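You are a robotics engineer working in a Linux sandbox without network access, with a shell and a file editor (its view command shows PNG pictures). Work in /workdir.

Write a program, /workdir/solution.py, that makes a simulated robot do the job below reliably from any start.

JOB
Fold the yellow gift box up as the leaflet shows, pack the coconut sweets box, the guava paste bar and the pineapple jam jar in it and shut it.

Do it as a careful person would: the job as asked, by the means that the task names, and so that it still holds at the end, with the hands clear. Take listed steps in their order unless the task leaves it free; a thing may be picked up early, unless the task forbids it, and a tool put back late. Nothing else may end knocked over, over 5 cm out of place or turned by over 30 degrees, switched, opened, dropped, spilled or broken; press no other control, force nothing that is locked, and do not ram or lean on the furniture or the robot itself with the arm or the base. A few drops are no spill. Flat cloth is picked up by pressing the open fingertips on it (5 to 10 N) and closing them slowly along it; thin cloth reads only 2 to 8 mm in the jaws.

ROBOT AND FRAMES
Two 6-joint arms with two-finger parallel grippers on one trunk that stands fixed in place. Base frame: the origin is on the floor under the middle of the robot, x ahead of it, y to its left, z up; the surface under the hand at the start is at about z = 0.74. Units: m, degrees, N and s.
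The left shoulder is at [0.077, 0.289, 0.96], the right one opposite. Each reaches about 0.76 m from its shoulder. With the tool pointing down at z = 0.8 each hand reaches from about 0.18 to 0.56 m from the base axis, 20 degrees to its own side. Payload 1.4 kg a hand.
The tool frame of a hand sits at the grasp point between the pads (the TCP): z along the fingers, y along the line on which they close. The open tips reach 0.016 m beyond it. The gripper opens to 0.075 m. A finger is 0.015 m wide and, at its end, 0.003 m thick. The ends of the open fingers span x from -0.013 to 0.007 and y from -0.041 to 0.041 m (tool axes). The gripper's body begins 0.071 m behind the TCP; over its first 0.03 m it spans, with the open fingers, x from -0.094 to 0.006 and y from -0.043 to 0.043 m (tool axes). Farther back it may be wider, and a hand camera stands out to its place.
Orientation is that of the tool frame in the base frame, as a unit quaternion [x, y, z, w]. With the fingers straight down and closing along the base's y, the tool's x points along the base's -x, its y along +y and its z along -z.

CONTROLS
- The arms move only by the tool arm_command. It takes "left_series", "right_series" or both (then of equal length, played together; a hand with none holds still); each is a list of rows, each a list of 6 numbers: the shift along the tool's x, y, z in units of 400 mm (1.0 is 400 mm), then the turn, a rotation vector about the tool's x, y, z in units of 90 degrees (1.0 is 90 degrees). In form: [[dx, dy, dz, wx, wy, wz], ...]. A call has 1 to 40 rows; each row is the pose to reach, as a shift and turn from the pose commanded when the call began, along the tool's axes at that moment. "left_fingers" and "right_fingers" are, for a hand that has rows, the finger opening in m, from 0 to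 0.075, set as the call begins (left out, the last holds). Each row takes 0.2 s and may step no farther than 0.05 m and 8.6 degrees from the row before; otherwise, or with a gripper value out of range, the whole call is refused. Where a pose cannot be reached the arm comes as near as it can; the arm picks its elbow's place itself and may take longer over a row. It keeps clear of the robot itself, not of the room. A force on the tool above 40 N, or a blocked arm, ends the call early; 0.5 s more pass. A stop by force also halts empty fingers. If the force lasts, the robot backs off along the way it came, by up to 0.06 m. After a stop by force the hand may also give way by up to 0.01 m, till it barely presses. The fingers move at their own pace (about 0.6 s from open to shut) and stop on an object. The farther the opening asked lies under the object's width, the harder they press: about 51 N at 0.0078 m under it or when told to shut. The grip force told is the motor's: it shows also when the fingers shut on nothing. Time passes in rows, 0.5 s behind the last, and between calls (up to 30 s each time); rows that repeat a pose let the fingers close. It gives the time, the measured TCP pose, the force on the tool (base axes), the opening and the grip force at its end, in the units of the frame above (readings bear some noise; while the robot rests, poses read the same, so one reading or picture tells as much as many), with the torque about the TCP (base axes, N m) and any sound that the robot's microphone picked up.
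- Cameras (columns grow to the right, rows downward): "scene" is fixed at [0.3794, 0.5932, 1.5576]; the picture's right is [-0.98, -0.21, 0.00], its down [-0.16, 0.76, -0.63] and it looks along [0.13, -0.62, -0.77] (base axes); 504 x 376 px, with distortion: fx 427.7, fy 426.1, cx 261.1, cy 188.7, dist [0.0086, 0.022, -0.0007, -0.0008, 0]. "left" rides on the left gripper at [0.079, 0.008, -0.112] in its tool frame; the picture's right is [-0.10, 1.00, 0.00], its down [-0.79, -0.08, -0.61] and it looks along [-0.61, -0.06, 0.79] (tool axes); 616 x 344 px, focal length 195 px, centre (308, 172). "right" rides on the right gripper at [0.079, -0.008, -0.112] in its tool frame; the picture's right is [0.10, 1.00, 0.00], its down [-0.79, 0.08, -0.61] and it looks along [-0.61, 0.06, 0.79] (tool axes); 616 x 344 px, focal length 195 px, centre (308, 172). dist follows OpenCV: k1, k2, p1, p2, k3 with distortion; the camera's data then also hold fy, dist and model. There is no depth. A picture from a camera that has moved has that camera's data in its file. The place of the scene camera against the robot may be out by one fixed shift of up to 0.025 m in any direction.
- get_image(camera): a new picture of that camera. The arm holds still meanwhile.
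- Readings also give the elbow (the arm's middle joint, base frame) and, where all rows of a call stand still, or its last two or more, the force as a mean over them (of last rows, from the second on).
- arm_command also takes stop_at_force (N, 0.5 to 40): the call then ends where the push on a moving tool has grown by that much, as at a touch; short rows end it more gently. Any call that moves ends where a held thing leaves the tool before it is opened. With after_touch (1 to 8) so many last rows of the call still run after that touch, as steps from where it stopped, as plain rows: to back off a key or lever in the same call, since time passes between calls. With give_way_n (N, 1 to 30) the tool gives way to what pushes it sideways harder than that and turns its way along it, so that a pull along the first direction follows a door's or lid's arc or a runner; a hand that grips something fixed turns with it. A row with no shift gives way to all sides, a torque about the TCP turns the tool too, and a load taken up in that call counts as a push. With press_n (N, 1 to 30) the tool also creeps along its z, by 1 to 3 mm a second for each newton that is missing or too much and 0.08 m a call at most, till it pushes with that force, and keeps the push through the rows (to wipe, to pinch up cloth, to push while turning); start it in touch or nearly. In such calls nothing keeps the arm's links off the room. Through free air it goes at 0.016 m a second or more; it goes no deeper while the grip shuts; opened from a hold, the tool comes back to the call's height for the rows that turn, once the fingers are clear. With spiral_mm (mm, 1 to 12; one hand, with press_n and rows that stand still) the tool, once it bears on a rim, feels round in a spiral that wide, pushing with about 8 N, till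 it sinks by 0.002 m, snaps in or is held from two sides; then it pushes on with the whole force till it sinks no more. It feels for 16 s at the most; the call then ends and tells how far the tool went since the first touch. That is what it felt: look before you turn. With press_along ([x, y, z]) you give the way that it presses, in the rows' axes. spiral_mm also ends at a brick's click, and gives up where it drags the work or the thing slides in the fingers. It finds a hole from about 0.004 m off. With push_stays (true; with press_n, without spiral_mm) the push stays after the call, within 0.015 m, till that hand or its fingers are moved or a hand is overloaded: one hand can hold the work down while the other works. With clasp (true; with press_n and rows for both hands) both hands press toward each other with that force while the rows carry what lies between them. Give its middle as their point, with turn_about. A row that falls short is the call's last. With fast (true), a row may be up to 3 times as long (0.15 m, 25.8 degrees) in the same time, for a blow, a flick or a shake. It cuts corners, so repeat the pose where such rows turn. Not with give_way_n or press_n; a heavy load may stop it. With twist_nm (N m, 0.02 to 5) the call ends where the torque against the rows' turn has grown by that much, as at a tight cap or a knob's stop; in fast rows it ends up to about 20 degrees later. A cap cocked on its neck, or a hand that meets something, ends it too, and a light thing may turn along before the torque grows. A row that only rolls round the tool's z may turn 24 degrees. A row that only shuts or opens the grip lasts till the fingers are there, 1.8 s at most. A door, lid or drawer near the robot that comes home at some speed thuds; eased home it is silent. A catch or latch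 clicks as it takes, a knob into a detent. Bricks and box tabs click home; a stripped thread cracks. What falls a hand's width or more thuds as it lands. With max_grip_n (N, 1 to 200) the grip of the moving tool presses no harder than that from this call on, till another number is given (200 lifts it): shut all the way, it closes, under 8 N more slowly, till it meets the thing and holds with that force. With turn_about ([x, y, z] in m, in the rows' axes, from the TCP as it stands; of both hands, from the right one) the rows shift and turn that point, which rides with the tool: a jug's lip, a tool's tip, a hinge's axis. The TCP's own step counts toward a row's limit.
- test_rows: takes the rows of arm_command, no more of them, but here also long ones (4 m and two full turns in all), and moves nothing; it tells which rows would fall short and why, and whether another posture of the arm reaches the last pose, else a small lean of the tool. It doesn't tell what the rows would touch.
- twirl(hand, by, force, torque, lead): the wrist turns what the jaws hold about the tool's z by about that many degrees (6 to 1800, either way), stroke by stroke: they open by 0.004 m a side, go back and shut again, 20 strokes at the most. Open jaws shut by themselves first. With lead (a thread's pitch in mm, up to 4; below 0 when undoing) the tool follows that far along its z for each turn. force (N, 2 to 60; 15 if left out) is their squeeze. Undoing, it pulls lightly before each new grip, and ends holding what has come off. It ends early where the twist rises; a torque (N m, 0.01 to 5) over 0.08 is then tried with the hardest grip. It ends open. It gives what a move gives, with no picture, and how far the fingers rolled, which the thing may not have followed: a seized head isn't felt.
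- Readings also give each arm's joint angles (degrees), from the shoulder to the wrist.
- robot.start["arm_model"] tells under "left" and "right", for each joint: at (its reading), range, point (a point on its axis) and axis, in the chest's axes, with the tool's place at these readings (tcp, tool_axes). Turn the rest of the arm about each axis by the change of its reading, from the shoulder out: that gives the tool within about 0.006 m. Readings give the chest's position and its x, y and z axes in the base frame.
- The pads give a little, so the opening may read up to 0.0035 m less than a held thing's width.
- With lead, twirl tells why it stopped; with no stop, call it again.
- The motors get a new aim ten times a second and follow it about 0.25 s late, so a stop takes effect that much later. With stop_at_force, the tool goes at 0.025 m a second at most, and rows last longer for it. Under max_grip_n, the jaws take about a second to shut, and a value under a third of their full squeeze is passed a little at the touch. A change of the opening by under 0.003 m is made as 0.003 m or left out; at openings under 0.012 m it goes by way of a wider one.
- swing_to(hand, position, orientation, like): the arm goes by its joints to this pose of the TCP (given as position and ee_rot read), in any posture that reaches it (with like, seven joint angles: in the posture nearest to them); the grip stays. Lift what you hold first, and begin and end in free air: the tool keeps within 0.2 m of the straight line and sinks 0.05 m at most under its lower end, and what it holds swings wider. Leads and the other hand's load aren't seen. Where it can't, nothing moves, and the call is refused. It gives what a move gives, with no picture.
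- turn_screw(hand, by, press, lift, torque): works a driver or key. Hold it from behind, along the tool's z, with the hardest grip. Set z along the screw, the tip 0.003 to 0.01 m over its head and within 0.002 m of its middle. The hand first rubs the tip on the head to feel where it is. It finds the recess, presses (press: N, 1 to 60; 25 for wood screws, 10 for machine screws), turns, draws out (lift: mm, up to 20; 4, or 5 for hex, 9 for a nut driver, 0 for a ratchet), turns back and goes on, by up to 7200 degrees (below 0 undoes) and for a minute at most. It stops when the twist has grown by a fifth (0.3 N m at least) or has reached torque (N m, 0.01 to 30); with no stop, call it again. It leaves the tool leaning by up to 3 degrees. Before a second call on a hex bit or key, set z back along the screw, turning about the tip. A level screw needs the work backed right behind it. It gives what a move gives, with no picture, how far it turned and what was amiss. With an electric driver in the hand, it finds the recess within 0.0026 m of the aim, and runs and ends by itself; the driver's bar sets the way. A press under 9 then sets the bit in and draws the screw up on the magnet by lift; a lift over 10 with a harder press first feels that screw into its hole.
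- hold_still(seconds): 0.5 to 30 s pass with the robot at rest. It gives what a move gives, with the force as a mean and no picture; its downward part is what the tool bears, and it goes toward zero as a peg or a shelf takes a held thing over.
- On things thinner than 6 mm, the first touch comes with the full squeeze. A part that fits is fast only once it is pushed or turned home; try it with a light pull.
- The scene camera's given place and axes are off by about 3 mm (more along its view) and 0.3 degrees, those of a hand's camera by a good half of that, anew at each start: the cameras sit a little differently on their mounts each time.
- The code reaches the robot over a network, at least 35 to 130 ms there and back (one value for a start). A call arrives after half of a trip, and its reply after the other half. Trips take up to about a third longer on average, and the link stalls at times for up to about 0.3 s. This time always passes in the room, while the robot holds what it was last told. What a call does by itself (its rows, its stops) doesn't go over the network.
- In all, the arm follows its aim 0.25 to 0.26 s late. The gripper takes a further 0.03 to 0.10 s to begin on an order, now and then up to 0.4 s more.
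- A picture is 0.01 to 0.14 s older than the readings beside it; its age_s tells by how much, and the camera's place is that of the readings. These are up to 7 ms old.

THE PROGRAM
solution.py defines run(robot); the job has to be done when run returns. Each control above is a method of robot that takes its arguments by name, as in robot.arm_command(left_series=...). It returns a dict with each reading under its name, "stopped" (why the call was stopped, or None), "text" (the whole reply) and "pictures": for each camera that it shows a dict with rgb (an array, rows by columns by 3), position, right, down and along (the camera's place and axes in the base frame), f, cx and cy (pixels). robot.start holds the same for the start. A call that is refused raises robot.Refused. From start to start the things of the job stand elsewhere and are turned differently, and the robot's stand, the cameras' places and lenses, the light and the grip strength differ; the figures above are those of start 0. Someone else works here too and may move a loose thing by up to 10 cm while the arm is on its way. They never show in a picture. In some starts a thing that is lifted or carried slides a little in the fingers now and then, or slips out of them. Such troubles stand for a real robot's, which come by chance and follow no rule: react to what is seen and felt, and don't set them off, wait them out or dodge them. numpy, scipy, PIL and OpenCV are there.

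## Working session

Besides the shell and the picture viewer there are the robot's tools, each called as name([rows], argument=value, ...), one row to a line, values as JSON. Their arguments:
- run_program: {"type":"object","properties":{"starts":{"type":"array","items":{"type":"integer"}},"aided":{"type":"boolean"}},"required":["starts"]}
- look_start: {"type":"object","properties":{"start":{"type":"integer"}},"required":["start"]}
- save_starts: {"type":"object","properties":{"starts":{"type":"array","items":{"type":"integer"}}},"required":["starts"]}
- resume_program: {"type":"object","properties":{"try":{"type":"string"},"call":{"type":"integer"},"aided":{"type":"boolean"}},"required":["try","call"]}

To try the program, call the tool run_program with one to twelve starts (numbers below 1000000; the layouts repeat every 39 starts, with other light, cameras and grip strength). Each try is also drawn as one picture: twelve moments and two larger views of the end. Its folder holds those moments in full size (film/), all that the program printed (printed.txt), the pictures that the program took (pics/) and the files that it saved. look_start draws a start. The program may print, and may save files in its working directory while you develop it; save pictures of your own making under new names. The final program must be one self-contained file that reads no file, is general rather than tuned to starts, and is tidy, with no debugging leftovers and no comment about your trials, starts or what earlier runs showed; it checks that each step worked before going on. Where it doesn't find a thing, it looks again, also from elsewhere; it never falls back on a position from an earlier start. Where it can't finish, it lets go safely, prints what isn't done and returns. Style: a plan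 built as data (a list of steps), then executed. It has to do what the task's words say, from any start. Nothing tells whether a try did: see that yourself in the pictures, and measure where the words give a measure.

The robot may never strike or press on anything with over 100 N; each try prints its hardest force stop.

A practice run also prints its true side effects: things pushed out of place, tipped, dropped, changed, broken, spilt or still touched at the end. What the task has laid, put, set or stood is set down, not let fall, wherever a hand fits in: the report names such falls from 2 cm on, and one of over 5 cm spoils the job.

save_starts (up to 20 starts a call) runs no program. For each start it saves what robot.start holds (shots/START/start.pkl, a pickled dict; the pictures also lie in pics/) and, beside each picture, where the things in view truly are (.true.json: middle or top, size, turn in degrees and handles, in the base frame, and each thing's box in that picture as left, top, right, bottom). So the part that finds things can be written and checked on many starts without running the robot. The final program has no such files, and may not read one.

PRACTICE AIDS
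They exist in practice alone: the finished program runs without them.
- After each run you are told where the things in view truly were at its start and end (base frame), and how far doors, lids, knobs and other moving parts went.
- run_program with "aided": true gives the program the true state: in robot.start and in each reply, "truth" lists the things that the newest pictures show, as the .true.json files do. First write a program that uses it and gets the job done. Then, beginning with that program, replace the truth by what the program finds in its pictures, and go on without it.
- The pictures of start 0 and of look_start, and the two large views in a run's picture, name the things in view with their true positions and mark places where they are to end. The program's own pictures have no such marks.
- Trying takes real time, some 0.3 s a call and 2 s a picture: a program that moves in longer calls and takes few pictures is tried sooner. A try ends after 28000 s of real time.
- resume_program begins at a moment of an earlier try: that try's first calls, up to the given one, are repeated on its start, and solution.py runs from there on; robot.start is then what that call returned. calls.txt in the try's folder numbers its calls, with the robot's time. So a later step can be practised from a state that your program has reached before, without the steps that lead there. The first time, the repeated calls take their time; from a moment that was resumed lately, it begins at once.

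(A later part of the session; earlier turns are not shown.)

run_program(starts=[265,266,267,268,269,270,271,272,273,274,275,276])

```text
start 265: the program ran to its end; ended at 963 s after 622 calls; force stops 0; side effects: none; picture: runs/112_start265/film.png
truly, at the start (base frame, m): yellow gift box middle [0.488, 0.141, 0.741], turned -80.0 degrees; coconut sweets box middle [0.605, -0.229, 0.765], turned -101.0 degrees; yellow gift box inside top [0.492, 0.141, 0.743], turned -80.0 degrees; guava paste bar middle [0.522, -0.208, 0.762], turned -101.0 degrees; pineapple jam jar middle [0.443, -0.188, 0.769], turned -104.0 degrees; yellow gift box front wall middle [0.407, 0.126, 0.741], turned to 0.0 degrees (shut 90.0, open 0.0); yellow gift box right front ear middle [0.429, 0.009, 0.741], turned to -0.0 degrees (shut 90.0, open 0.0); yellow gift box left front ear middle [0.388, 0.244, 0.741], turned to -0.0 degrees (shut 90.0, open 0.0); sweets board middle [0.522, -0.208, 0.745], turned -104.0 degrees; yellow gift box right inner wall middle [0.519, -0.038, 0.741], turned to 0.0 degrees (shut 90.0, open 0.0); yellow gift box right outer wall middle [0.509, 0.018, 0.741], turned to -0.0 degrees (shut 90.0, open 0.0); yellow gift box right wall top middle [0.514, -0.01, 0.741], turned to 0.0 degrees (shut 90.0, open 0.0); yellow gift box left outer wall middle [0.466, 0.263, 0.741], turned to -0.0 degrees (shut 90.0, open 0.0); yellow gift box left wall top middle [0.461, 0.291, 0.741], turned to 0.0 degrees (shut 90.0, open 0.0); yellow gift box left inner wall middle [0.456, 0.319, 0.741], turned to 0.0 degrees (shut 90.0, open 0.0); yellow gift box back wall middle [0.569, 0.155, 0.741], turned to -0.0 degrees (shut 90.0, open 0.0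)
truly, at the end (base frame, m): yellow gift box left wall top middle [0.337, 0.193, 0.793], turned to 81.6 degrees (shut 90.0, open 0.0); yellow gift box left outer wall middle [0.335, 0.196, 0.767], turned to 89.5 degrees (shut 90.0, open 0.0); yellow gift box left inner wall middle [0.34, 0.191, 0.768], turned to 97.5 degrees (shut 90.0, open 0.0); yellow gift box left lid wing middle [0.342, 0.187, 0.772], turned to 88.8 degrees (shut 90.0, open 0.0); sweets board middle [0.522, -0.208, 0.745], turned -104.0 degrees; yellow gift box lid middle [0.404, 0.126, 0.79], turned to 90.9 degrees (shut 90.0, open 0.0); yellow gift box back wall middle [0.444, 0.165, 0.767], turned to 91.4 degrees (shut 90.0, open 0.0); yellow gift box front wall middle [0.363, 0.086, 0.767], turned to 89.1 degrees (shut 90.0, open 0.0); yellow gift box right wall top middle [0.471, 0.058, 0.793], turned to 81.1 degrees (shut 90.0, open 0.0); yellow gift box right outer wall middle [0.473, 0.055, 0.767], turned to 89.5 degrees (shut 90.0, open 0.0); yellow gift box right inner wall middle [0.468, 0.06, 0.769], turned to 98.0 degrees (shut 90.0, open 0.0)
truly, parts that move: yellow gift box front wall turns from 90 (shut) to 0 (open) degrees: 0 at the start, 0 to 95 on the way, 89.1 at the end; yellow gift box right front ear turns from 90 (shut) to 0 (open) degrees: -0 at the start, -0 to 150.5 on the way, 89.5 at the end; yellow gift box left front ear turns from 90 (shut) to 0 (open) degrees: -0 at the start, -0 to 156.1 on the way, 89.5 at the end; yellow gift box right inner wall turns from 90 (shut) to 0 (open) degrees: 0 at the start, 0 to 100.3 on the way, 98 at the end; yellow gift box right outer wall turns from 90 (shut) to 0 (open) degrees: -0 at the start, -0.6 to 90.5 on the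 way, 89.5 at the end; yellow gift box right wall top turns from 90 (shut) to 0 (open) degrees: 0 at the start, 0 to 99 on the way, 81.1 at the end; yellow gift box left outer wall turns from 90 (shut) to 0 (open) degrees: -0 at the start, -0 to 90.5 on the way, 89.5 at the end; yellow gift box left wall top turns from 90 (shut) to 0 (open) degrees: 0 at the start, 0 to 98.4 on the way, 81.6 at the end
The box is folded, packed and shut.

start 266: the program ran to its end; ended at 960 s after 626 calls; force stops 0; side effects: none; picture: runs/112_start266/film.png
truly, at the start (base frame, m): yellow gift box middle [0.466, 0.116, 0.741], turned -128.0 degrees; coconut sweets box middle [0.595, -0.189, 0.765], turned -68.0 degrees; yellow gift box inside top [0.469, 0.113, 0.743], turned -128.0 degrees; guava paste bar middle [0.515, -0.216, 0.762], turned -68.0 degrees; pineapple jam jar middle [0.437, -0.243, 0.769], turned -71.0 degrees; yellow gift box right front ear middle [0.329, 0.07, 0.741], turned to -0.0 degrees (shut 90.0, open 0.0); yellow gift box right outer wall middle [0.39, 0.017, 0.741], turned to -0.0 degrees (shut 90.0, open 0.0); yellow gift box right wall top middle [0.373, -0.005, 0.741], turned to 0.0 degrees (shut 90.0, open 0.0); yellow gift box right inner wall middle [0.355, -0.028, 0.741], turned to 0.0 degrees (shut 90.0, open 0.0); yellow gift box front wall middle [0.401, 0.166, 0.741], turned to 0.0 degrees (shut 90.0, open 0.0); sweets board middle [0.515, -0.216, 0.745], turned -71.0 degrees; yellow gift box right back ear middle [0.457, -0.028, 0.741], turned to 0.0 degrees (shut 90.0, open 0.0); yellow gift box back wall middle [0.531, 0.066, 0.741], turned to -0.0 degrees (shut 90.0, open 0.0); yellow gift box right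 lid wing middle [0.531, -0.068, 0.741], turned to 0.0 degrees (shut 90.0, open 0.0); yellow gift box left front ear middle [0.474, 0.26, 0.741], turned to -0.0 degrees (shut 90.0, open 0.0); yellow gift box left outer wall middle [0.541, 0.214, 0.741], turned to -0.0 degrees (shut 90.0, open 0.0)
truly, at the end (base frame, m): yellow gift box left wall top middle [0.349, 0.193, 0.793], turned to 81.2 degrees (shut 90.0, open 0.0); yellow gift box left outer wall middle [0.347, 0.195, 0.767], turned to 89.5 degrees (shut 90.0, open 0.0); yellow gift box left inner wall middle [0.352, 0.19, 0.769], turned to 97.9 degrees (shut 90.0, open 0.0); yellow gift box left lid wing middle [0.355, 0.187, 0.772], turned to 90.0 degrees (shut 90.0, open 0.0); sweets board middle [0.515, -0.216, 0.745], turned -71.0 degrees; yellow gift box lid middle [0.417, 0.126, 0.79], turned to 90.8 degrees (shut 90.0, open 0.0); yellow gift box back wall middle [0.456, 0.166, 0.767], turned to 91.3 degrees (shut 90.0, open 0.0); yellow gift box tuck flap middle [0.379, 0.088, 0.766], turned to 89.3 degrees (shut 90.0, open 0.0); yellow gift box front wall middle [0.377, 0.085, 0.767], turned to 89.2 degrees (shut 90.0, open 0.0); yellow gift box right wall top middle [0.485, 0.059, 0.793], turned to 80.4 degrees (shut 90.0, open 0.0); yellow gift box right outer wall middle [0.487, 0.057, 0.767], turned to 89.5 degrees (shut 90.0, open 0.0); yellow gift box right lid wing middle [0.478, 0.065, 0.772], turned to 92.0 degrees (shut 90.0, open 0.0); yellow gift box right inner wall middle [0.482, 0.062, 0.769], turned to 98.7 degrees (shut 90.0, open 0.0)
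truly, parts that move: yellow gift box right front ear turns from 90 (shut) to 0 (open) degrees: -0 at the start, -0 to 155.4 on the way, 89.5 at the end; yellow gift box right outer wall turns from 90 (shut) to 0 (open) degrees: -0 at the start, -0.7 to 90.5 on the way, 89.5 at the end; yellow gift box right wall top turns from 90 (shut) to 0 (open) degrees: 0 at the start, 0 to 99.3 on the way, 80.4 at the end; yellow gift box right inner wall turns from 90 (shut) to 0 (open) degrees: 0 at the start, 0 to 103.6 on the way, 98.7 at the end; yellow gift box front wall turns from 90 (shut) to 0 (open) degrees: 0 at the start, 0 to 95.9 on the way, 89.2 at the end; yellow gift box right back ear turns from 90 (shut) to 0 (open) degrees: 0 at the start, -23.8 to 155.3 on the way, 89.5 at the end; yellow gift box back wall turns from 90 (shut) to 0 (open) degrees: -0 at the start, -0 to 146.2 on the way, 91.3 at the end; yellow gift box right lid wing turns from 90 (shut) to 0 (open) degrees: 0 at the start, 0 to 157.8 on the way, 92 at the end
The box is folded, packed and shut.

start 267: the program ran to its end; ended at 975 s after 644 calls; force stops 0; side effects: none; picture: runs/112_start267/film.png
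truly, at the start (base frame, m): yellow gift box middle [0.466, 0.153, 0.741], turned -91.0 degrees; coconut sweets box middle [0.594, -0.19, 0.765], turned -69.0 degrees; yellow gift box inside top [0.47, 0.153, 0.743], turned -91.0 degrees; guava paste bar middle [0.513, -0.216, 0.762], turned -69.0 degrees; pineapple jam jar middle [0.435, -0.241, 0.769], turned -72.0 degrees; yellow gift box front wall middle [0.384, 0.155, 0.741], turned to 0.0 degrees (shut 90.0, open 0.0); yellow gift box right front ear middle [0.382, 0.035, 0.741], turned to -0.0 degrees (shut 90.0, open 0.0); yellow gift box right outer wall middle [0.463, 0.029, 0.741], turned to -0.0 degrees (shut 90.0, open 0.0); yellow gift box right wall top middle [0.462, 0.0, 0.741], turned to 0.0 degrees (shut 90.0, open 0.0); yellow gift box right inner wall middle [0.461, -0.028, 0.741], turned to 0.0 degrees (shut 90.0, open 0.0); yellow gift box left front ear middle [0.388, 0.274, 0.741], turned to -0.0 degrees (shut 90.0, open 0.0); yellow gift box right back ear middle [0.544, 0.031, 0.741], turned to 0.0 degrees (shut 90.0, open 0.0); yellow gift box left outer wall middle [0.469, 0.277, 0.741], turned to -0.0 degrees (shut 90.0, open 0.0); yellow gift box back wall middle [0.548, 0.151, 0.741], turned to -0.0 degrees (shut 90.0, open 0.0); yellow gift box left wall top middle [0.47, 0.306, 0.741], turned to 0.0 degrees (shut 90.0, open 0.0); sweets board middle [0.513, -0.216, 0.745], turned -72.0 degrees
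truly, at the end (base frame, m): yellow gift box left wall top middle [0.34, 0.188, 0.793], turned to 81.1 degrees (shut 90.0, open 0.0); yellow gift box left outer wall middle [0.338, 0.19, 0.767], turned to 89.5 degrees (shut 90.0, open 0.0); yellow gift box left inner wall middle [0.343, 0.185, 0.769], turned to 98.0 degrees (shut 90.0, open 0.0); yellow gift box left lid wing middle [0.345, 0.182, 0.772], turned to 88.8 degrees (shut 90.0, open 0.0); sweets board middle [0.513, -0.216, 0.745], turned -72.0 degrees; yellow gift box lid middle [0.407, 0.12, 0.79], turned to 90.7 degrees (shut 90.0, open 0.0); yellow gift box back wall middle [0.446, 0.158, 0.767], turned to 91.4 degrees (shut 90.0, open 0.0); yellow gift box front wall middle [0.365, 0.08, 0.767], turned to 89.1 degrees (shut 90.0, open 0.0); yellow gift box right wall top middle [0.473, 0.051, 0.793], turned to 80.1 degrees (shut 90.0, open 0.0); yellow gift box right outer wall middle [0.475, 0.049, 0.767], turned to 89.5 degrees (shut 90.0, open 0.0); yellow gift box right inner wall middle [0.47, 0.054, 0.769], turned to 99.0 degrees (shut 90.0, open 0.0)
truly, parts that move: yellow gift box front wall turns from 90 (shut) to 0 (open) degrees: 0 at the start, 0 to 95.5 on the way, 89.1 at the end; yellow gift box right front ear turns from 90 (shut) to 0 (open) degrees: -0 at the start, -0 to 151.5 on the way, 89.5 at the end; yellow gift box right outer wall turns from 90 (shut) to 0 (open) degrees: -0 at the start, -0.8 to 90.5 on the way, 89.5 at the end; yellow gift box right wall top turns from 90 (shut) to 0 (open) degrees: 0 at the start, 0 to 98.9 on the way, 80.1 at the end; yellow gift box right inner wall turns from 90 (shut) to 0 (open) degrees: 0 at the start, 0 to 111.5 on the way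, 99 at the end; yellow gift box left front ear turns from 90 (shut) to 0 (open) degrees: -0 at the start, -0 to 159.4 on the way, 89.5 at the end; yellow gift box right back ear turns from 90 (shut) to 0 (open) degrees: 0 at the start, -22.5 to 152.6 on the way, 89.5 at the end; yellow gift box left outer wall turns from 90 (shut) to 0 (open) degrees: -0 at the start, -0 to 90.6 on the way, 89.5 at the end
fold the left wing in: the left wing crease stands at only 70 degrees
The box is folded, packed and shut.

start 268: the program ran to its end; ended at 936 s after 627 calls; force stops 0; side effects: none; picture: runs/112_start268/film.png
truly, at the start (base frame, m): yellow gift box middle [0.471, 0.139, 0.741], turned -127.0 degrees; coconut sweets box middle [0.607, -0.223, 0.765], turned -90.0 degrees; yellow gift box inside top [0.474, 0.137, 0.743], turned -127.0 degrees; guava paste bar middle [0.522, -0.218, 0.762], turned -90.0 degrees; pineapple jam jar middle [0.44, -0.214, 0.769], turned -93.0 degrees; yellow gift box right front ear middle [0.334, 0.093, 0.741], turned to -0.0 degrees (shut 90.0, open 0.0); yellow gift box right outer wall middle [0.396, 0.041, 0.741], turned to -0.0 degrees (shut 90.0, open 0.0); yellow gift box right wall top middle [0.378, 0.018, 0.741], turned to 0.0 degrees (shut 90.0, open 0.0); yellow gift box front wall middle [0.406, 0.189, 0.741], turned to 0.0 degrees (shut 90.0, open 0.0); yellow gift box right inner wall middle [0.361, -0.005, 0.741], turned to 0.0 degrees (shut 90.0, open 0.0); yellow gift box right back ear middle [0.463, -0.005, 0.741], turned to 0.0 degrees (shut 90.0, open 0.0); yellow gift box back wall middle [0.536, 0.089, 0.741], turned to -0.0 degrees (shut 90.0, open 0.0); yellow gift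 box left front ear middle [0.479, 0.283, 0.741], turned to -0.0 degrees (shut 90.0, open 0.0); yellow gift box left outer wall middle [0.546, 0.238, 0.741], turned to -0.0 degrees (shut 90.0, open 0.0); sweets board middle [0.522, -0.218, 0.745], turned -93.0 degrees; yellow gift box right lid wing middle [0.538, -0.044, 0.741], turned to 0.0 degrees (shut 90.0, open 0.0)
truly, at the end (base frame, m): yellow gift box left wall top middle [0.348, 0.193, 0.793], turned to 81.0 degrees (shut 90.0, open 0.0); yellow gift box left outer wall middle [0.346, 0.195, 0.767], turned to 89.5 degrees (shut 90.0, open 0.0); yellow gift box left inner wall middle [0.351, 0.19, 0.769], turned to 98.1 degrees (shut 90.0, open 0.0); sweets board middle [0.522, -0.218, 0.745], turned -93.0 degrees; yellow gift box lid middle [0.415, 0.125, 0.79], turned to 91.0 degrees (shut 90.0, open 0.0); yellow gift box front wall middle [0.374, 0.085, 0.767], turned to 89.1 degrees (shut 90.0, open 0.0); yellow gift box right wall top middle [0.482, 0.057, 0.793], turned to 80.1 degrees (shut 90.0, open 0.0); yellow gift box right outer wall middle [0.484, 0.055, 0.767], turned to 89.5 degrees (shut 90.0, open 0.0); yellow gift box right inner wall middle [0.479, 0.06, 0.769], turned to 99.0 degrees (shut 90.0, open 0.0)
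truly, parts that move: yellow gift box right front ear turns from 90 (shut) to 0 (open) degrees: -0 at the start, -0 to 154.9 on the way, 89.5 at the end; yellow gift box right outer wall turns from 90 (shut) to 0 (open) degrees: -0 at the start, -0.8 to 90.5 on the way, 89.5 at the end; yellow gift box right wall top turns from 90 (shut) to 0 (open) degrees: 0 at the start, 0 to 98.8 on the way, 80.1 at the end; yellow gift box front wall turns from 90 (shut) to 0 (open) degrees: 0 at the start, 0 to 96.7 on the way, 89.1 at the end; yellow gift box right inner wall turns from 90 (shut) to 0 (open) degrees: 0 at the start, 0 to 106.7 on the way, 99 at the end; yellow gift box right back ear turns from 90 (shut) to 0 (open) degrees: 0 at the start, -30 to 153.8 on the way, 89.5 at the end; yellow gift box back wall turns from 90 (shut) to 0 (open) degrees: -0 at the start, -0 to 148.6 on the way, 91.4 at the end; yellow gift box left front ear turns from 90 (shut) to 0 (open) degrees: -0 at the start, -0 to 157.8 on the way, 89.5 at the end
The box is folded, packed and shut.

start 269: the program ran to its end; ended at 975 s after 623 calls; force stops 0; side effects: none; picture: runs/112_start269/film.png
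truly, at the start (base frame, m): yellow gift box middle [0.493, 0.06, 0.741], turned -72.0 degrees; coconut sweets box middle [0.61, -0.186, 0.765], turned -63.0 degrees; yellow gift box inside top [0.497, 0.061, 0.743], turned -72.0 degrees; guava paste bar middle [0.533, -0.222, 0.762], turned -63.0 degrees; pineapple jam jar middle [0.458, -0.255, 0.769], turned -66.0 degrees; yellow gift box left front ear middle [0.38, 0.149, 0.741], turned to -0.0 degrees (shut 90.0, open 0.0); yellow gift box front wall middle [0.415, 0.035, 0.741], turned to 0.0 degrees (shut 90.0, open 0.0); yellow gift box left outer wall middle [0.455, 0.178, 0.741], turned to -0.0 degrees (shut 90.0, open 0.0); yellow gift box left wall top middle [0.446, 0.205, 0.741], turned to 0.0 degrees (shut 90.0, open 0.0); yellow gift box left inner wall middle [0.437, 0.232, 0.741], turned to 0.0 degrees (shut 90.0, open 0.0); yellow gift box right front ear middle [0.453, -0.079, 0.741], turned to -0.0 degrees (shut 90.0, open 0.0); yellow gift box left back ear middle [0.533, 0.198, 0.741], turned to 0.0 degrees (shut 90.0, open 0.0); yellow gift box back wall middle [0.571, 0.085, 0.741], turned to -0.0 degrees (shut 90.0, open 0.0); yellow gift box right outer wall middle [0.531, -0.058, 0.741], turned to -0.0 degrees (shut 90.0, open 0.0); yellow gift box right wall top middle [0.54, -0.086, 0.741], turned to 0.0 degrees (shut 90.0, open 0.0); sweets board middle [0.533, -0.222, 0.745], turned -66.0 degrees
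truly, at the end (base frame, m): yellow gift box left wall top middle [0.347, 0.193, 0.793], turned to 82.0 degrees (shut 90.0, open 0.0); yellow gift box left outer wall middle [0.345, 0.195, 0.767], turned to 89.5 degrees (shut 90.0, open 0.0); yellow gift box left inner wall middle [0.35, 0.19, 0.768], turned to 97.1 degrees (shut 90.0, open 0.0); yellow gift box left lid wing middle [0.353, 0.187, 0.772], turned to 89.1 degrees (shut 90.0, open 0.0); sweets board middle [0.533, -0.222, 0.745], turned -66.0 degrees; yellow gift box lid middle [0.414, 0.125, 0.79], turned to 91.0 degrees (shut 90.0, open 0.0); yellow gift box back wall middle [0.454, 0.163, 0.767], turned to 91.3 degrees (shut 90.0, open 0.0); yellow gift box tuck flap middle [0.375, 0.087, 0.766], turned to 88.5 degrees (shut 90.0, open 0.0); yellow gift box front wall middle [0.373, 0.085, 0.767], turned to 89.2 degrees (shut 90.0, open 0.0); yellow gift box right wall top middle [0.48, 0.056, 0.793], turned to 80.1 degrees (shut 90.0, open 0.0); yellow gift box right outer wall middle [0.482, 0.054, 0.767], turned to 89.5 degrees (shut 90.0, open 0.0); yellow gift box right inner wall middle [0.477, 0.059, 0.769], turned to 99.0 degrees (shut 90.0, open 0.0)
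truly, parts that move: yellow gift box left front ear turns from 90 (shut) to 0 (open) degrees: -0 at the start, -0 to 161.8 on the way, 89.5 at the end; yellow gift box front wall turns from 90 (shut) to 0 (open) degrees: 0 at the start, 0 to 95.8 on the way, 89.2 at the end; yellow gift box left outer wall turns from 90 (shut) to 0 (open) degrees: -0 at the start, -0 to 90.6 on the way, 89.5 at the end; yellow gift box left wall top turns from 90 (shut) to 0 (open) degrees: 0 at the start, 0 to 99.2 on the way, 82 at the end; yellow gift box left inner wall turns from 90 (shut) to 0 (open) degrees: 0 at the start, 0 to 106.9 on the way, 97.1 at the end; yellow gift box right front ear turns from 90 (shut) to 0 (open) degrees: -0 at the start, -0 to 155 on the way, 89.5 at the end; yellow gift box left back ear turns from 90 (shut) to 0 (open) degrees: 0 at the start, -32.5 to 147.6 on the way, 89.5 at the end; yellow gift box back wall turns from 90 (shut) to 0 (open) degrees: -0 at the start, -0.1 to 149.1 on the way, 91.3 at the end
The box is folded, packed and shut.

start 270: the program ran to its end; ended at 971 s after 627 calls; force stops 0; side effects: none; picture: runs/112_start270/film.png
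truly, at the start (base frame, m): yellow gift box middle [0.432, 0.116, 0.741], turned -123.0 degrees; coconut sweets box middle [0.565, -0.255, 0.765], turned -110.0 degrees; yellow gift box inside top [0.436, 0.113, 0.743], turned -123.0 degrees; guava paste bar middle [0.487, -0.221, 0.762], turned -110.0 degrees; pineapple jam jar middle [0.412, -0.189, 0.769], turned -113.0 degrees; yellow gift box right front ear middle [0.299, 0.06, 0.741], turned to -0.0 degrees (shut 90.0, open 0.0); yellow gift box front wall middle [0.364, 0.16, 0.741], turned to 0.0 degrees (shut 90.0, open 0.0); yellow gift box right outer wall middle [0.364, 0.012, 0.741], turned to -0.0 degrees (shut 90.0, open 0.0); yellow gift box right wall top middle [0.348, -0.012, 0.741], turned to 0.0 degrees (shut 90.0, open 0.0); yellow gift box right inner wall middle [0.333, -0.036, 0.741], turned to 0.0 degrees (shut 90.0, open 0.0); sweets board middle [0.487, -0.221, 0.745], turned -113.0 degrees; yellow gift box right back ear middle [0.434, -0.029, 0.741], turned to 0.0 degrees (shut 90.0, open 0.0); yellow gift box back wall middle [0.501, 0.07, 0.741], turned to -0.0 degrees (shut 90.0, open 0.0); yellow gift box left front ear middle [0.43, 0.26, 0.741], turned to -0.0 degrees (shut 90.0, open 0.0); yellow gift box right lid wing middle [0.511, -0.063, 0.741], turned to 0.0 degrees (shut 90.0, open 0.0); yellow gift box left outer wall middle [0.5, 0.219, 0.741], turned to -0.0 degrees (shut 90.0, open 0.0)
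truly, at the end (base frame, m): yellow gift box left wall top middle [0.339, 0.198, 0.793], turned to 80.9 degrees (shut 90.0, open 0.0); yellow gift box left outer wall middle [0.337, 0.2, 0.767], turned to 89.5 degrees (shut 90.0, open 0.0); yellow gift box left inner wall middle [0.342, 0.195, 0.769], turned to 98.2 degrees (shut 90.0, open 0.0); sweets board middle [0.487, -0.221, 0.745], turned -113.0 degrees; yellow gift box lid middle [0.406, 0.13, 0.79], turned to 91.0 degrees (shut 90.0, open 0.0); yellow gift box back wall middle [0.446, 0.169, 0.767], turned to 91.3 degrees (shut 90.0, open 0.0); yellow gift box front wall middle [0.365, 0.09, 0.767], turned to 89.2 degrees (shut 90.0, open 0.0); yellow gift box right wall top middle [0.472, 0.062, 0.793], turned to 80.3 degrees (shut 90.0, open 0.0); yellow gift box right outer wall middle [0.475, 0.059, 0.767], turned to 89.5 degrees (shut 90.0, open 0.0); yellow gift box right lid wing middle [0.466, 0.068, 0.772], turned to 92.0 degrees (shut 90.0, open 0.0); yellow gift box right inner wall middle [0.47, 0.064, 0.769], turned to 98.8 degrees (shut 90.0, open 0.0)
truly, parts that move: yellow gift box right front ear turns from 90 (shut) to 0 (open) degrees: -0 at the start, -0 to 157.7 on the way, 89.5 at the end; yellow gift box front wall turns from 90 (shut) to 0 (open) degrees: 0 at the start, 0 to 96.7 on the way, 89.2 at the end; yellow gift box right outer wall turns from 90 (shut) to 0 (open) degrees: -0 at the start, -0.5 to 90.5 on the way, 89.5 at the end; yellow gift box right wall top turns from 90 (shut) to 0 (open) degrees: 0 at the start, 0 to 98.6 on the way, 80.3 at the end; yellow gift box right inner wall turns from 90 (shut) to 0 (open) degrees: 0 at the start, 0 to 105.5 on the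 way, 98.8 at the end; yellow gift box right back ear turns from 90 (shut) to 0 (open) degrees: 0 at the start, -26.8 to 153.8 on the way, 89.5 at the end; yellow gift box back wall turns from 90 (shut) to 0 (open) degrees: -0 at the start, -0 to 147.2 on the way, 91.3 at the end; yellow gift box left front ear turns from 90 (shut) to 0 (open) degrees: -0 at the start, -0 to 160.1 on the way, 89.5 at the end
The box is folded, packed and shut.

start 271: the program ran to its end; ended at 951 s after 614 calls; force stops 0; side effects: none; picture: runs/112_start271/film.png
truly, at the start (base frame, m): yellow gift box middle [0.433, 0.134, 0.741], turned -111.0 degrees; coconut sweets box middle [0.619, -0.227, 0.765], turned -85.0 degrees; yellow gift box inside top [0.437, 0.132, 0.743], turned -111.0 degrees; guava paste bar middle [0.534, -0.229, 0.762], turned -85.0 degrees; pineapple jam jar middle [0.452, -0.232, 0.769], turned -88.0 degrees; yellow gift box right front ear middle [0.316, 0.05, 0.741], turned to -0.0 degrees (shut 90.0, open 0.0); yellow gift box right inner wall middle [0.369, -0.036, 0.741], turned to 0.0 degrees (shut 90.0, open 0.0); sweets board middle [0.534, -0.229, 0.745], turned -88.0 degrees; yellow gift box right outer wall middle [0.39, 0.018, 0.741], turned to -0.0 degrees (shut 90.0, open 0.0); yellow gift box front wall middle [0.357, 0.163, 0.741], turned to 0.0 degrees (shut 90.0, open 0.0); yellow gift box right wall top middle [0.379, -0.009, 0.741], turned to 0.0 degrees (shut 90.0, open 0.0); yellow gift box right back ear middle [0.467, -0.007, 0.741], turned to 0.0 degrees (shut 90.0, open 0.0); yellow gift box right lid wing middle [0.549, -0.023, 0.741], turned to 0.0 degrees (shut 90.0, open 0.0); yellow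 gift box back wall middle [0.51, 0.104, 0.741], turned to -0.0 degrees (shut 90.0, open 0.0); yellow gift box left front ear middle [0.4, 0.274, 0.741], turned to -0.0 degrees (shut 90.0, open 0.0); yellow gift box left outer wall middle [0.477, 0.25, 0.741], turned to -0.0 degrees (shut 90.0, open 0.0)
truly, at the end (base frame, m): yellow gift box left wall top middle [0.357, 0.191, 0.793], turned to 81.6 degrees (shut 90.0, open 0.0); yellow gift box left outer wall middle [0.354, 0.193, 0.767], turned to 89.5 degrees (shut 90.0, open 0.0); yellow gift box left inner wall middle [0.359, 0.188, 0.768], turned to 97.5 degrees (shut 90.0, open 0.0); sweets board middle [0.534, -0.229, 0.745], turned -88.0 degrees; yellow gift box lid middle [0.422, 0.122, 0.79], turned to 90.9 degrees (shut 90.0, open 0.0); yellow gift box back wall middle [0.463, 0.16, 0.767], turned to 91.4 degrees (shut 90.0, open 0.0); yellow gift box front wall middle [0.381, 0.083, 0.767], turned to 89.1 degrees (shut 90.0, open 0.0); yellow gift box right wall top middle [0.488, 0.053, 0.793], turned to 81.8 degrees (shut 90.0, open 0.0); yellow gift box right outer wall middle [0.49, 0.051, 0.767], turned to 89.5 degrees (shut 90.0, open 0.0); yellow gift box right inner wall middle [0.485, 0.056, 0.768], turned to 97.3 degrees (shut 90.0, open 0.0)
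truly, parts that move: yellow gift box right front ear turns from 90 (shut) to 0 (open) degrees: -0 at the start, -0 to 157.1 on the way, 89.5 at the end; yellow gift box right inner wall turns from 90 (shut) to 0 (open) degrees: 0 at the start, 0 to 107.3 on the way, 97.3 at the end; yellow gift box right outer wall turns from 90 (shut) to 0 (open) degrees: -0 at the start, -0.3 to 90.5 on the way, 89.5 at the end; yellow gift box front wall turns from 90 (shut) to 0 (open) degrees: 0 at the start, 0 to 96.4 on the way, 89.1 at the end; yellow gift box right wall top turns from 90 (shut) to 0 (open) degrees: 0 at the start, 0 to 99.6 on the way, 81.8 at the end; yellow gift box right back ear turns from 90 (shut) to 0 (open) degrees: 0 at the start, -27.8 to 154.7 on the way, 89.5 at the end; yellow gift box right lid wing turns from 90 (shut) to 0 (open) degrees: 0 at the start, 0 to 167.6 on the way, 98.1 at the end; yellow gift box back wall turns from 90 (shut) to 0 (open) degrees: -0 at the start, -0 to 147.9 on the way, 91.4 at the end
pack the guava paste bar: the guava paste bar is no longer in its place
The box is folded, packed and shut.

start 272: the program ran to its end; ended at 1005 s after 658 calls; force stops 0; side effects: none; picture: runs/112_start272/film.png
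truly, at the start (base frame, m): yellow gift box middle [0.498, 0.159, 0.741], turned -123.0 degrees; coconut sweets box middle [0.593, -0.187, 0.765], turned -73.0 degrees; yellow gift box inside top [0.501, 0.157, 0.743], turned -123.0 degrees; guava paste bar middle [0.51, -0.207, 0.762], turned -73.0 degrees; pineapple jam jar middle [0.43, -0.226, 0.769], turned -76.0 degrees; yellow gift box right inner wall middle [0.4, 0.006, 0.741], turned to 0.0 degrees (shut 90.0, open 0.0); yellow gift box right wall top middle [0.415, 0.03, 0.741], turned to 0.0 degrees (shut 90.0, open 0.0); yellow gift box right front ear middle [0.365, 0.102, 0.741], turned to -0.0 degrees (shut 90.0, open 0.0); sweets board middle [0.51, -0.207, 0.745], turned -76.0 degrees; yellow gift box right outer wall middle [0.431, 0.054, 0.741], turned to -0.0 degrees (shut 90.0, open 0.0); yellow gift box right back ear middle [0.501, 0.014, 0.741], turned to 0.0 degrees (shut 90.0, open 0.0); yellow gift box front wall middle [0.429, 0.203, 0.741], turned to 0.0 degrees (shut 90.0, open 0.0); yellow gift box right lid wing middle [0.579, -0.019, 0.741], turned to 0.0 degrees (shut 90.0, open 0.0); yellow gift box left front ear middle [0.495, 0.303, 0.741], turned to -0.0 degrees (shut 90.0, open 0.0); yellow gift box back wall middle [0.567, 0.114, 0.741], turned to -0.0 degrees (shut 90.0, open 0.0); yellow gift box lid middle [0.635, 0.071, 0.741], turned to -0.0 degrees (shut 90.0, open 0.0)
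truly, at the end (base frame, m): yellow gift box left wall top middle [0.359, 0.192, 0.793], turned to 83.1 degrees (shut 90.0, open 0.0); yellow gift box left outer wall middle [0.357, 0.194, 0.767], turned to 89.5 degrees (shut 90.0, open 0.0); yellow gift box left inner wall middle [0.362, 0.189, 0.768], turned to 96.0 degrees (shut 90.0, open 0.0); sweets board middle [0.51, -0.207, 0.745], turned -76.0 degrees; yellow gift box lid middle [0.426, 0.124, 0.79], turned to 90.9 degrees (shut 90.0, open 0.0); yellow gift box back wall middle [0.466, 0.163, 0.767], turned to 91.4 degrees (shut 90.0, open 0.0); yellow gift box front wall middle [0.385, 0.084, 0.767], turned to 89.1 degrees (shut 90.0, open 0.0); yellow gift box right wall top middle [0.492, 0.056, 0.793], turned to 80.7 degrees (shut 90.0, open 0.0); yellow gift box right outer wall middle [0.495, 0.053, 0.767], turned to 89.5 degrees (shut 90.0, open 0.0); yellow gift box right inner wall middle [0.49, 0.058, 0.769], turned to 98.4 degrees (shut 90.0, open 0.0)
truly, parts that move: yellow gift box right inner wall turns from 90 (shut) to 0 (open) degrees: 0 at the start, 0 to 106.5 on the way, 98.4 at the end; yellow gift box right wall top turns from 90 (shut) to 0 (open) degrees: 0 at the start, 0 to 98.5 on the way, 80.7 at the end; yellow gift box right front ear turns from 90 (shut) to 0 (open) degrees: -0 at the start, -0 to 151.9 on the way, 89.5 at the end; yellow gift box right outer wall turns from 90 (shut) to 0 (open) degrees: -0 at the start, -0.7 to 90.5 on the way, 89.5 at the end; yellow gift box right back ear turns from 90 (shut) to 0 (open) degrees: 0 at the start, -23.5 to 153.8 on the way, 89.5 at the end; yellow gift box front wall turns from 90 (shut) to 0 (open) degrees: 0 at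 the start, 0 to 96.5 on the way, 89.1 at the end; yellow gift box right lid wing turns from 90 (shut) to 0 (open) degrees: 0 at the start, 0 to 150.4 on the way, 88.8 at the end; yellow gift box left front ear turns from 90 (shut) to 0 (open) degrees: -0 at the start, -0 to 157.8 on the way, 89.5 at the end
pack the coconut sweets box: the move was stopped: stopped in row 4 (right hand): the held thing left the tool; the commanded pose is now the measured one
fold the right wing in: the right wing crease stands at only 75 degrees
The box is folded, packed and shut.

start 273: the program ran to its end; ended at 1025 s after 659 calls; force stops 1, the hardest at 40 N; side effects: none; picture: runs/112_start273/film.png
truly, at the start (base frame, m): yellow gift box middle [0.398, 0.077, 0.741], turned -82.0 degrees; coconut sweets box middle [0.568, -0.159, 0.765], turned -59.0 degrees; yellow gift box inside top [0.402, 0.078, 0.743], turned -82.0 degrees; guava paste bar middle [0.492, -0.198, 0.762], turned -59.0 degrees; pineapple jam jar middle [0.42, -0.237, 0.769], turned -62.0 degrees; yellow gift box front wall middle [0.317, 0.065, 0.741], turned to -0.0 degrees (shut 90.0, open 0.0); yellow gift box left front ear middle [0.301, 0.184, 0.741], turned to -0.0 degrees (shut 90.0, open 0.0); yellow gift box right front ear middle [0.336, -0.053, 0.741], turned to -0.0 degrees (shut 90.0, open 0.0); yellow gift box left outer wall middle [0.38, 0.2, 0.741], turned to 0.0 degrees (shut 90.0, open 0.0); yellow gift box left wall top middle [0.376, 0.229, 0.741], turned to 0.0 degrees (shut 90.0, open 0.0); yellow gift box right outer wall middle [0.416, -0.045, 0.741], turned to -0.0 degrees (shut 90.0, open 0.0); yellow gift box right inner wall middle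 [0.425, -0.102, 0.741], turned to 0.0 degrees (shut 90.0, open 0.0); yellow gift box right wall top middle [0.421, -0.074, 0.741], turned to 0.0 degrees (shut 90.0, open 0.0); yellow gift box left inner wall middle [0.371, 0.257, 0.741], turned to 0.0 degrees (shut 90.0, open 0.0); yellow gift box back wall middle [0.479, 0.09, 0.741], turned to -0.0 degrees (shut 90.0, open 0.0); sweets board middle [0.492, -0.198, 0.745], turned -62.0 degrees
truly, at the end (base frame, m): yellow gift box left wall top middle [0.349, 0.193, 0.793], turned to 81.3 degrees (shut 90.0, open 0.0); yellow gift box left outer wall middle [0.346, 0.195, 0.767], turned to 89.5 degrees (shut 90.0, open 0.0); yellow gift box left inner wall middle [0.351, 0.19, 0.769], turned to 97.8 degrees (shut 90.0, open 0.0); yellow gift box left lid wing middle [0.354, 0.187, 0.772], turned to 88.8 degrees (shut 90.0, open 0.0); sweets board middle [0.493, -0.198, 0.745], turned -62.0 degrees; yellow gift box lid middle [0.416, 0.126, 0.79], turned to 90.9 degrees (shut 90.0, open 0.0); yellow gift box back wall middle [0.455, 0.165, 0.767], turned to 91.4 degrees (shut 90.0, open 0.0); yellow gift box front wall middle [0.376, 0.085, 0.767], turned to 89.0 degrees (shut 90.0, open 0.0); yellow gift box right wall top middle [0.484, 0.059, 0.793], turned to 81.0 degrees (shut 90.0, open 0.0); yellow gift box right outer wall middle [0.486, 0.056, 0.767], turned to 89.5 degrees (shut 90.0, open 0.0); yellow gift box right lid wing middle [0.476, 0.065, 0.772], turned to 94.2 degrees (shut 90.0, open 0.0); yellow gift box right inner wall middle [0.481, 0.061, 0.769], turned to 98.1 degrees (shut 90.0, open 0.0)
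truly, parts that move: yellow gift box front wall turns from 90 (shut) to 0 (open) degrees: -0 at the start, -0 to 95 on the way, 89 at the end; yellow gift box left front ear turns from 90 (shut) to 0 (open) degrees: -0 at the start, -0 to 157.8 on the way, 89.5 at the end; yellow gift box right front ear turns from 90 (shut) to 0 (open) degrees: -0 at the start, -0 to 157.4 on the way, 89.5 at the end; yellow gift box left outer wall turns from 90 (shut) to 0 (open) degrees: 0 at the start, 0 to 90.5 on the way, 89.5 at the end; yellow gift box left wall top turns from 90 (shut) to 0 (open) degrees: 0 at the start, 0 to 98.8 on the way, 81.3 at the end; yellow gift box right outer wall turns from 90 (shut) to 0 (open) degrees: -0 at the start, -0.4 to 90.5 on the way, 89.5 at the end; yellow gift box right inner wall turns from 90 (shut) to 0 (open) degrees: 0 at the start, 0 to 107.9 on the way, 98.1 at the end; yellow gift box right wall top turns from 90 (shut) to 0 (open) degrees: 0 at the start, 0 to 98.9 on the way, 81 at the end
start the front wall's crease: the move was stopped: stopped in row 9 (left hand): the force on the tool passed its limit at 40 N (the readings are from after the stop); the commanded pose is now the measured one
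pack the guava paste bar: the guava paste bar is not in its place in the box
The box is folded, packed and shut.

start 274: the program ran to its end; ended at 998 s after 622 calls; force stops 0; side effects: none; picture: runs/112_start274/film.png
truly, at the start (base frame, m): yellow gift box middle [0.451, 0.134, 0.741], turned -63.0 degrees; coconut sweets box middle [0.6, -0.193, 0.765], turned -69.0 degrees; yellow gift box inside top [0.454, 0.136, 0.743], turned -63.0 degrees; guava paste bar middle [0.519, -0.22, 0.762], turned -69.0 degrees; pineapple jam jar middle [0.441, -0.245, 0.769], turned -72.0 degrees; sweets board middle [0.519, -0.22, 0.745], turned -72.0 degrees; yellow gift box front wall middle [0.378, 0.098, 0.741], turned to 0.0 degrees (shut 90.0, open 0.0); yellow gift box left front ear middle [0.325, 0.205, 0.741], turned to -0.0 degrees (shut 90.0, open 0.0); yellow gift box right front ear middle [0.433, -0.009, 0.741], turned to -0.0 degrees (shut 90.0, open 0.0); yellow gift box left outer wall middle [0.395, 0.245, 0.741], turned to -0.0 degrees (shut 90.0, open 0.0); yellow gift box right inner wall middle [0.532, -0.027, 0.741], turned to 0.0 degrees (shut 90.0, open 0.0); yellow gift box left wall top middle [0.382, 0.271, 0.741], turned to 0.0 degrees (shut 90.0, open 0.0); yellow gift box right wall top middle [0.52, -0.002, 0.741], turned to 0.0 degrees (shut 90.0, open 0.0); yellow gift box left inner wall middle [0.369, 0.296, 0.741], turned to 0.0 degrees (shut 90.0, open 0.0); yellow gift box right outer wall middle [0.507, 0.024, 0.741], turned to -0.0 degrees (shut 90.0, open 0.0); yellow gift box back wall middle [0.524, 0.171, 0.741], turned to -0.0 degrees (shut 90.0, open 0.0)
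truly, at the end (base frame, m): yellow gift box left wall top middle [0.353, 0.195, 0.793], turned to 80.9 degrees (shut 90.0, open 0.0); yellow gift box left outer wall middle [0.35, 0.197, 0.767], turned to 89.5 degrees (shut 90.0, open 0.0); yellow gift box left inner wall middle [0.355, 0.192, 0.769], turned to 98.2 degrees (shut 90.0, open 0.0); yellow gift box left lid wing middle [0.358, 0.188, 0.772], turned to 90.6 degrees (shut 90.0, open 0.0); sweets board middle [0.519, -0.22, 0.745], turned -72.0 degrees; yellow gift box lid middle [0.419, 0.127, 0.79], turned to 90.9 degrees (shut 90.0, open 0.0); yellow gift box back wall middle [0.459, 0.166, 0.767], turned to 91.4 degrees (shut 90.0, open 0.0); yellow gift box front wall middle [0.378, 0.087, 0.767], turned to 89.0 degrees (shut 90.0, open 0.0); yellow gift box right wall top middle [0.486, 0.058, 0.793], turned to 80.2 degrees (shut 90.0, open 0.0); yellow gift box right outer wall middle [0.488, 0.056, 0.767], turned to 89.5 degrees (shut 90.0, open 0.0); yellow gift box right lid wing middle [0.48, 0.064, 0.772], turned to 88.8 degrees (shut 90.0, open 0.0); yellow gift box right inner wall middle [0.483, 0.061, 0.769], turned to 98.9 degrees (shut 90.0, open 0.0)
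truly, parts that move: yellow gift box front wall turns from 90 (shut) to 0 (open) degrees: 0 at the start, 0 to 96.6 on the way, 89 at the end; yellow gift box left front ear turns from 90 (shut) to 0 (open) degrees: -0 at the start, -0 to 159.9 on the way, 89.5 at the end; yellow gift box right front ear turns from 90 (shut) to 0 (open) degrees: -0 at the start, -0 to 153.4 on the way, 89.5 at the end; yellow gift box left outer wall turns from 90 (shut) to 0 (open) degrees: -0 at the start, -0 to 90.5 on the way, 89.5 at the end; yellow gift box right inner wall turns from 90 (shut) to 0 (open) degrees: 0 at the start, 0 to 111.4 on the way, 98.9 at the end; yellow gift box left wall top turns from 90 (shut) to 0 (open) degrees: 0 at the start, 0 to 98.8 on the way, 80.9 at the end; yellow gift box right wall top turns from 90 (shut) to 0 (open) degrees: 0 at the start, 0 to 98.8 on the way, 80.2 at the end; yellow gift box left inner wall turns from 90 (shut) to 0 (open) degrees: 0 at the start, 0 to 110.4 on the way, 98.2 at the end
fold the right wing in: the right wing crease stands at only 75 degrees
The box is folded, packed and shut.

start 275: the program ran to its end; ended at 994 s after 640 calls; force stops 0; side effects: none; picture: runs/112_start275/film.png
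truly, at the start (base frame, m): yellow gift box middle [0.481, 0.136, 0.741], turned -51.0 degrees; coconut sweets box middle [0.559, -0.159, 0.765], turned -63.0 degrees; yellow gift box inside top [0.484, 0.138, 0.743], turned -51.0 degrees; guava paste bar middle [0.481, -0.194, 0.762], turned -63.0 degrees; pineapple jam jar middle [0.407, -0.228, 0.769], turned -66.0 degrees; yellow gift box left front ear middle [0.343, 0.177, 0.741], turned to -0.0 degrees (shut 90.0, open 0.0); yellow gift box front wall middle [0.418, 0.084, 0.741], turned to 0.0 degrees (shut 90.0, open 0.0); yellow gift box left outer wall middle [0.402, 0.232, 0.741], turned to -0.0 degrees (shut 90.0, open 0.0); yellow gift box left wall top middle [0.384, 0.254, 0.741], turned to 0.0 degrees (shut 90.0, open 0.0); yellow gift box left inner wall middle [0.366, 0.276, 0.741], turned to 0.0 degrees (shut 90.0, open 0.0); sweets board middle [0.481, -0.194, 0.745], turned -66.0 degrees; yellow gift box right front ear middle [0.495, -0.008, 0.741], turned to -0.0 degrees (shut 90.0, open 0.0); yellow gift box left back ear middle [0.467, 0.279, 0.741], turned to 0.0 degrees (shut 90.0, open 0.0); yellow gift box back wall middle [0.544, 0.188, 0.741], turned to -0.0 degrees (shut 90.0, open 0.0); yellow gift box right outer wall middle [0.56, 0.04, 0.741], turned to -0.0 degrees (shut 90.0, open 0.0); yellow gift box right wall top middle [0.578, 0.018, 0.741], turned to 0.0 degrees (shut 90.0, open 0.0)
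truly, at the end (base frame, m): yellow gift box left wall top middle [0.342, 0.195, 0.793], turned to 82.5 degrees (shut 90.0, open 0.0); yellow gift box left outer wall middle [0.339, 0.197, 0.767], turned to 89.5 degrees (shut 90.0, open 0.0); yellow gift box left inner wall middle [0.345, 0.192, 0.768], turned to 96.6 degrees (shut 90.0, open 0.0); yellow gift box left lid wing middle [0.347, 0.189, 0.772], turned to 89.7 degrees (shut 90.0, open 0.0); sweets board middle [0.481, -0.194, 0.745], turned -66.0 degrees; yellow gift box lid middle [0.41, 0.128, 0.79], turned to 90.9 degrees (shut 90.0, open 0.0); yellow gift box back wall middle [0.449, 0.167, 0.767], turned to 91.4 degrees (shut 90.0, open 0.0); yellow gift box tuck flap middle [0.372, 0.089, 0.766], turned to 88.7 degrees (shut 90.0, open 0.0); yellow gift box front wall middle [0.369, 0.087, 0.767], turned to 89.1 degrees (shut 90.0, open 0.0); yellow gift box right wall top middle [0.477, 0.061, 0.793], turned to 80.4 degrees (shut 90.0, open 0.0); yellow gift box right outer wall middle [0.479, 0.058, 0.767], turned to 89.5 degrees (shut 90.0, open 0.0); yellow gift box right inner wall middle [0.474, 0.063, 0.769], turned to 98.7 degrees (shut 90.0, open 0.0)
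truly, parts that move: yellow gift box left front ear turns from 90 (shut) to 0 (open) degrees: -0 at the start, -0 to 159.7 on the way, 89.5 at the end; yellow gift box front wall turns from 90 (shut) to 0 (open) degrees: 0 at the start, 0 to 94.7 on the way, 89.1 at the end; yellow gift box left outer wall turns from 90 (shut) to 0 (open) degrees: -0 at the start, -0 to 90.5 on the way, 89.5 at the end; yellow gift box left wall top turns from 90 (shut) to 0 (open) degrees: 0 at the start, 0 to 98.2 on the way, 82.5 at the end; yellow gift box left inner wall turns from 90 (shut) to 0 (open) degrees: 0 at the start, 0 to 102.4 on the way, 96.6 at the end; yellow gift box right front ear turns from 90 (shut) to 0 (open) degrees: -0 at the start, -0 to 152 on the way, 89.5 at the end; yellow gift box left back ear turns from 90 (shut) to 0 (open) degrees: 0 at the start, -27.8 to 144.8 on the way, 89.5 at the end; yellow gift box back wall turns from 90 (shut) to 0 (open) degrees: -0 at the start, -0.2 to 148 on the way, 91.4 at the end
pack the pineapple jam jar: the move was stopped: stopped in row 5 (right hand): the held thing left the tool; the commanded pose is now the measured one
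The box is folded, packed and shut.

start 276: the program ran to its end; ended at 949 s after 632 calls; force stops 0; side effects: none; picture: runs/112_start276/film.png
truly, at the start (base frame, m): yellow gift box middle [0.44, 0.102, 0.741], turned -97.0 degrees; coconut sweets box middle [0.6, -0.194, 0.765], turned -86.0 degrees; yellow gift box inside top [0.444, 0.101, 0.743], turned -97.0 degrees; guava paste bar middle [0.515, -0.196, 0.762], turned -86.0 degrees; pineapple jam jar middle [0.433, -0.198, 0.769], turned -89.0 degrees; yellow gift box front wall middle [0.359, 0.112, 0.741], turned to 0.0 degrees (shut 90.0, open 0.0); yellow gift box left front ear middle [0.374, 0.23, 0.741], turned to -0.0 degrees (shut 90.0, open 0.0); yellow gift box right front ear middle [0.346, -0.007, 0.741], turned to -0.0 degrees (shut 90.0, open 0.0); yellow gift box left outer wall middle [0.455, 0.225, 0.741], turned to -0.0 degrees (shut 90.0, open 0.0); yellow gift box right outer wall middle [0.426, -0.021, 0.741], turned to -0.0 degrees (shut 90.0, open 0.0); yellow gift box right inner wall middle [0.419, -0.078, 0.741], turned to 0.0 degrees (shut 90.0, open 0.0); yellow gift box left wall top middle [0.459, 0.254, 0.741], turned to 0.0 degrees (shut 90.0, open 0.0); yellow gift box right wall top middle [0.422, -0.05, 0.741], turned to 0.0 degrees (shut 90.0, open 0.0); yellow gift box back wall middle [0.522, 0.092, 0.741], turned to -0.0 degrees (shut 90.0, open 0.0); yellow gift box left inner wall middle [0.462, 0.282, 0.741], turned to 0.0 degrees (shut 90.0, open 0.0); yellow gift box left back ear middle [0.535, 0.211, 0.741], turned to 0.0 degrees (shut 90.0, open 0.0)
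truly, at the end (base frame, m): yellow gift box left wall top middle [0.349, 0.189, 0.793], turned to 81.8 degrees (shut 90.0, open 0.0); yellow gift box left outer wall middle [0.346, 0.191, 0.767], turned to 89.5 degrees (shut 90.0, open 0.0); yellow gift box left inner wall middle [0.351, 0.186, 0.768], turned to 97.3 degrees (shut 90.0, open 0.0); sweets board middle [0.515, -0.196, 0.745], turned -89.0 degrees; yellow gift box lid middle [0.417, 0.122, 0.79], turned to 91.0 degrees (shut 90.0, open 0.0); yellow gift box front wall middle [0.377, 0.082, 0.767], turned to 89.1 degrees (shut 90.0, open 0.0); yellow gift box right wall top middle [0.484, 0.055, 0.793], turned to 80.8 degrees (shut 90.0, open 0.0); yellow gift box right outer wall middle [0.487, 0.053, 0.767], turned to 89.5 degrees (shut 90.0, open 0.0); yellow gift box right inner wall middle [0.482, 0.058, 0.769], turned to 98.3 degrees (shut 90.0, open 0.0)
truly, parts that move: yellow gift box front wall turns from 90 (shut) to 0 (open) degrees: 0 at the start, 0 to 95.8 on the way, 89.1 at the end; yellow gift box left front ear turns from 90 (shut) to 0 (open) degrees: -0 at the start, -0 to 160.1 on the way, 89.5 at the end; yellow gift box right front ear turns from 90 (shut) to 0 (open) degrees: -0 at the start, -0 to 158.2 on the way, 89.5 at the end; yellow gift box left outer wall turns from 90 (shut) to 0 (open) degrees: -0 at the start, -0 to 90.5 on the way, 89.5 at the end; yellow gift box right outer wall turns from 90 (shut) to 0 (open) degrees: -0 at the start, -0.6 to 90.5 on the way, 89.5 at the end; yellow gift box right inner wall turns from 90 (shut) to 0 (open) degrees: 0 at the start, 0 to 104.5 on the way, 98.3 at the end; yellow gift box left wall top turns from 90 (shut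) to 0 (open) degrees: 0 at the start, 0 to 99.3 on the way, 81.8 at the end; yellow gift box right wall top turns from 90 (shut) to 0 (open) degrees: 0 at the start, 0 to 99 on the way, 80.8 at the end
The box is folded, packed and shut.
```

```bash
cd /workdir; ls runs/112_start265 runs/112_start265/pics | head -20; ls runs/112_start265/pics | wc -l; ls runs/112_start265/pics | tail -5; head -5 runs/112_start265/calls.txt; tail -8 runs/112_start265/calls.txt | cut -c1-200
```

```text
runs/112_start265:
calls.txt
film
film.png
pics
printed.txt
solution.py

runs/112_start265/pics:
000_left.json
000_left.png
000_right.json
000_right.png
000_scene.json
000_scene.png
004_left.json
004_left.png
005_scene.json
005_scene.png
007_left.json
474
644_left.png
645_right.json
645_right.png
646_scene.json
646_scene.png
1 3.6 s arm_command
2 7.4 s arm_command
3 7.5 s get_image
4 7.6 s get_image
5 11.5 s arm_command
615 951.7 s get_image
616 953.4 s arm_command
617 957.0 s arm_command
618 958.7 s arm_command
619 962.3 s arm_command
620 962.5 s get_image
621 962.6 s get_image
622 962.7 s get_image
```

```bash
cd /workdir; cat > y11.py <<'E'
import glob,cv2,numpy as np,os,sys
packed,end=[],[]
for d in sorted(glob.glob('runs/%s_*'%sys.argv[1])):
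    P=sorted(glob.glob(d+'/pics/*.png')); N=[(int(os.path.basename(p).split('_')[0]),os.path.basename(p).split('_')[1][:-4]) for p in P]
    k=[i for i in range(3,len(N)) if [c for _,c in N[i-3:i+1]]==['left','right','scene','right'] and N[i][0]-N[i-3][0]==3]
    im=cv2.imread(P[k[-1]])[0:230,140:476]; cv2.putText(im,d[-3:],(4,16),0,.55,(255,0,255),2); packed.append(cv2.resize(im,None,fx=1.25,fy=1.25))
    im=cv2.imread(P[-3])[0:230,100:516]; cv2.putText(im,d[-3:],(4,16),0,.55,(255,0,255),2); end.append(im)
for ims,n in ((packed,'v/a.png'),(end,'v/b.png')):
    ims+= [ims[0]*0]*(-len(ims)%4); cv2.imwrite(n,np.vstack([np.hstack(ims[i:i+4]) for i in range(0,len(ims),4)]))
E
python3 y11.py 112
```

```text
(no output)
```

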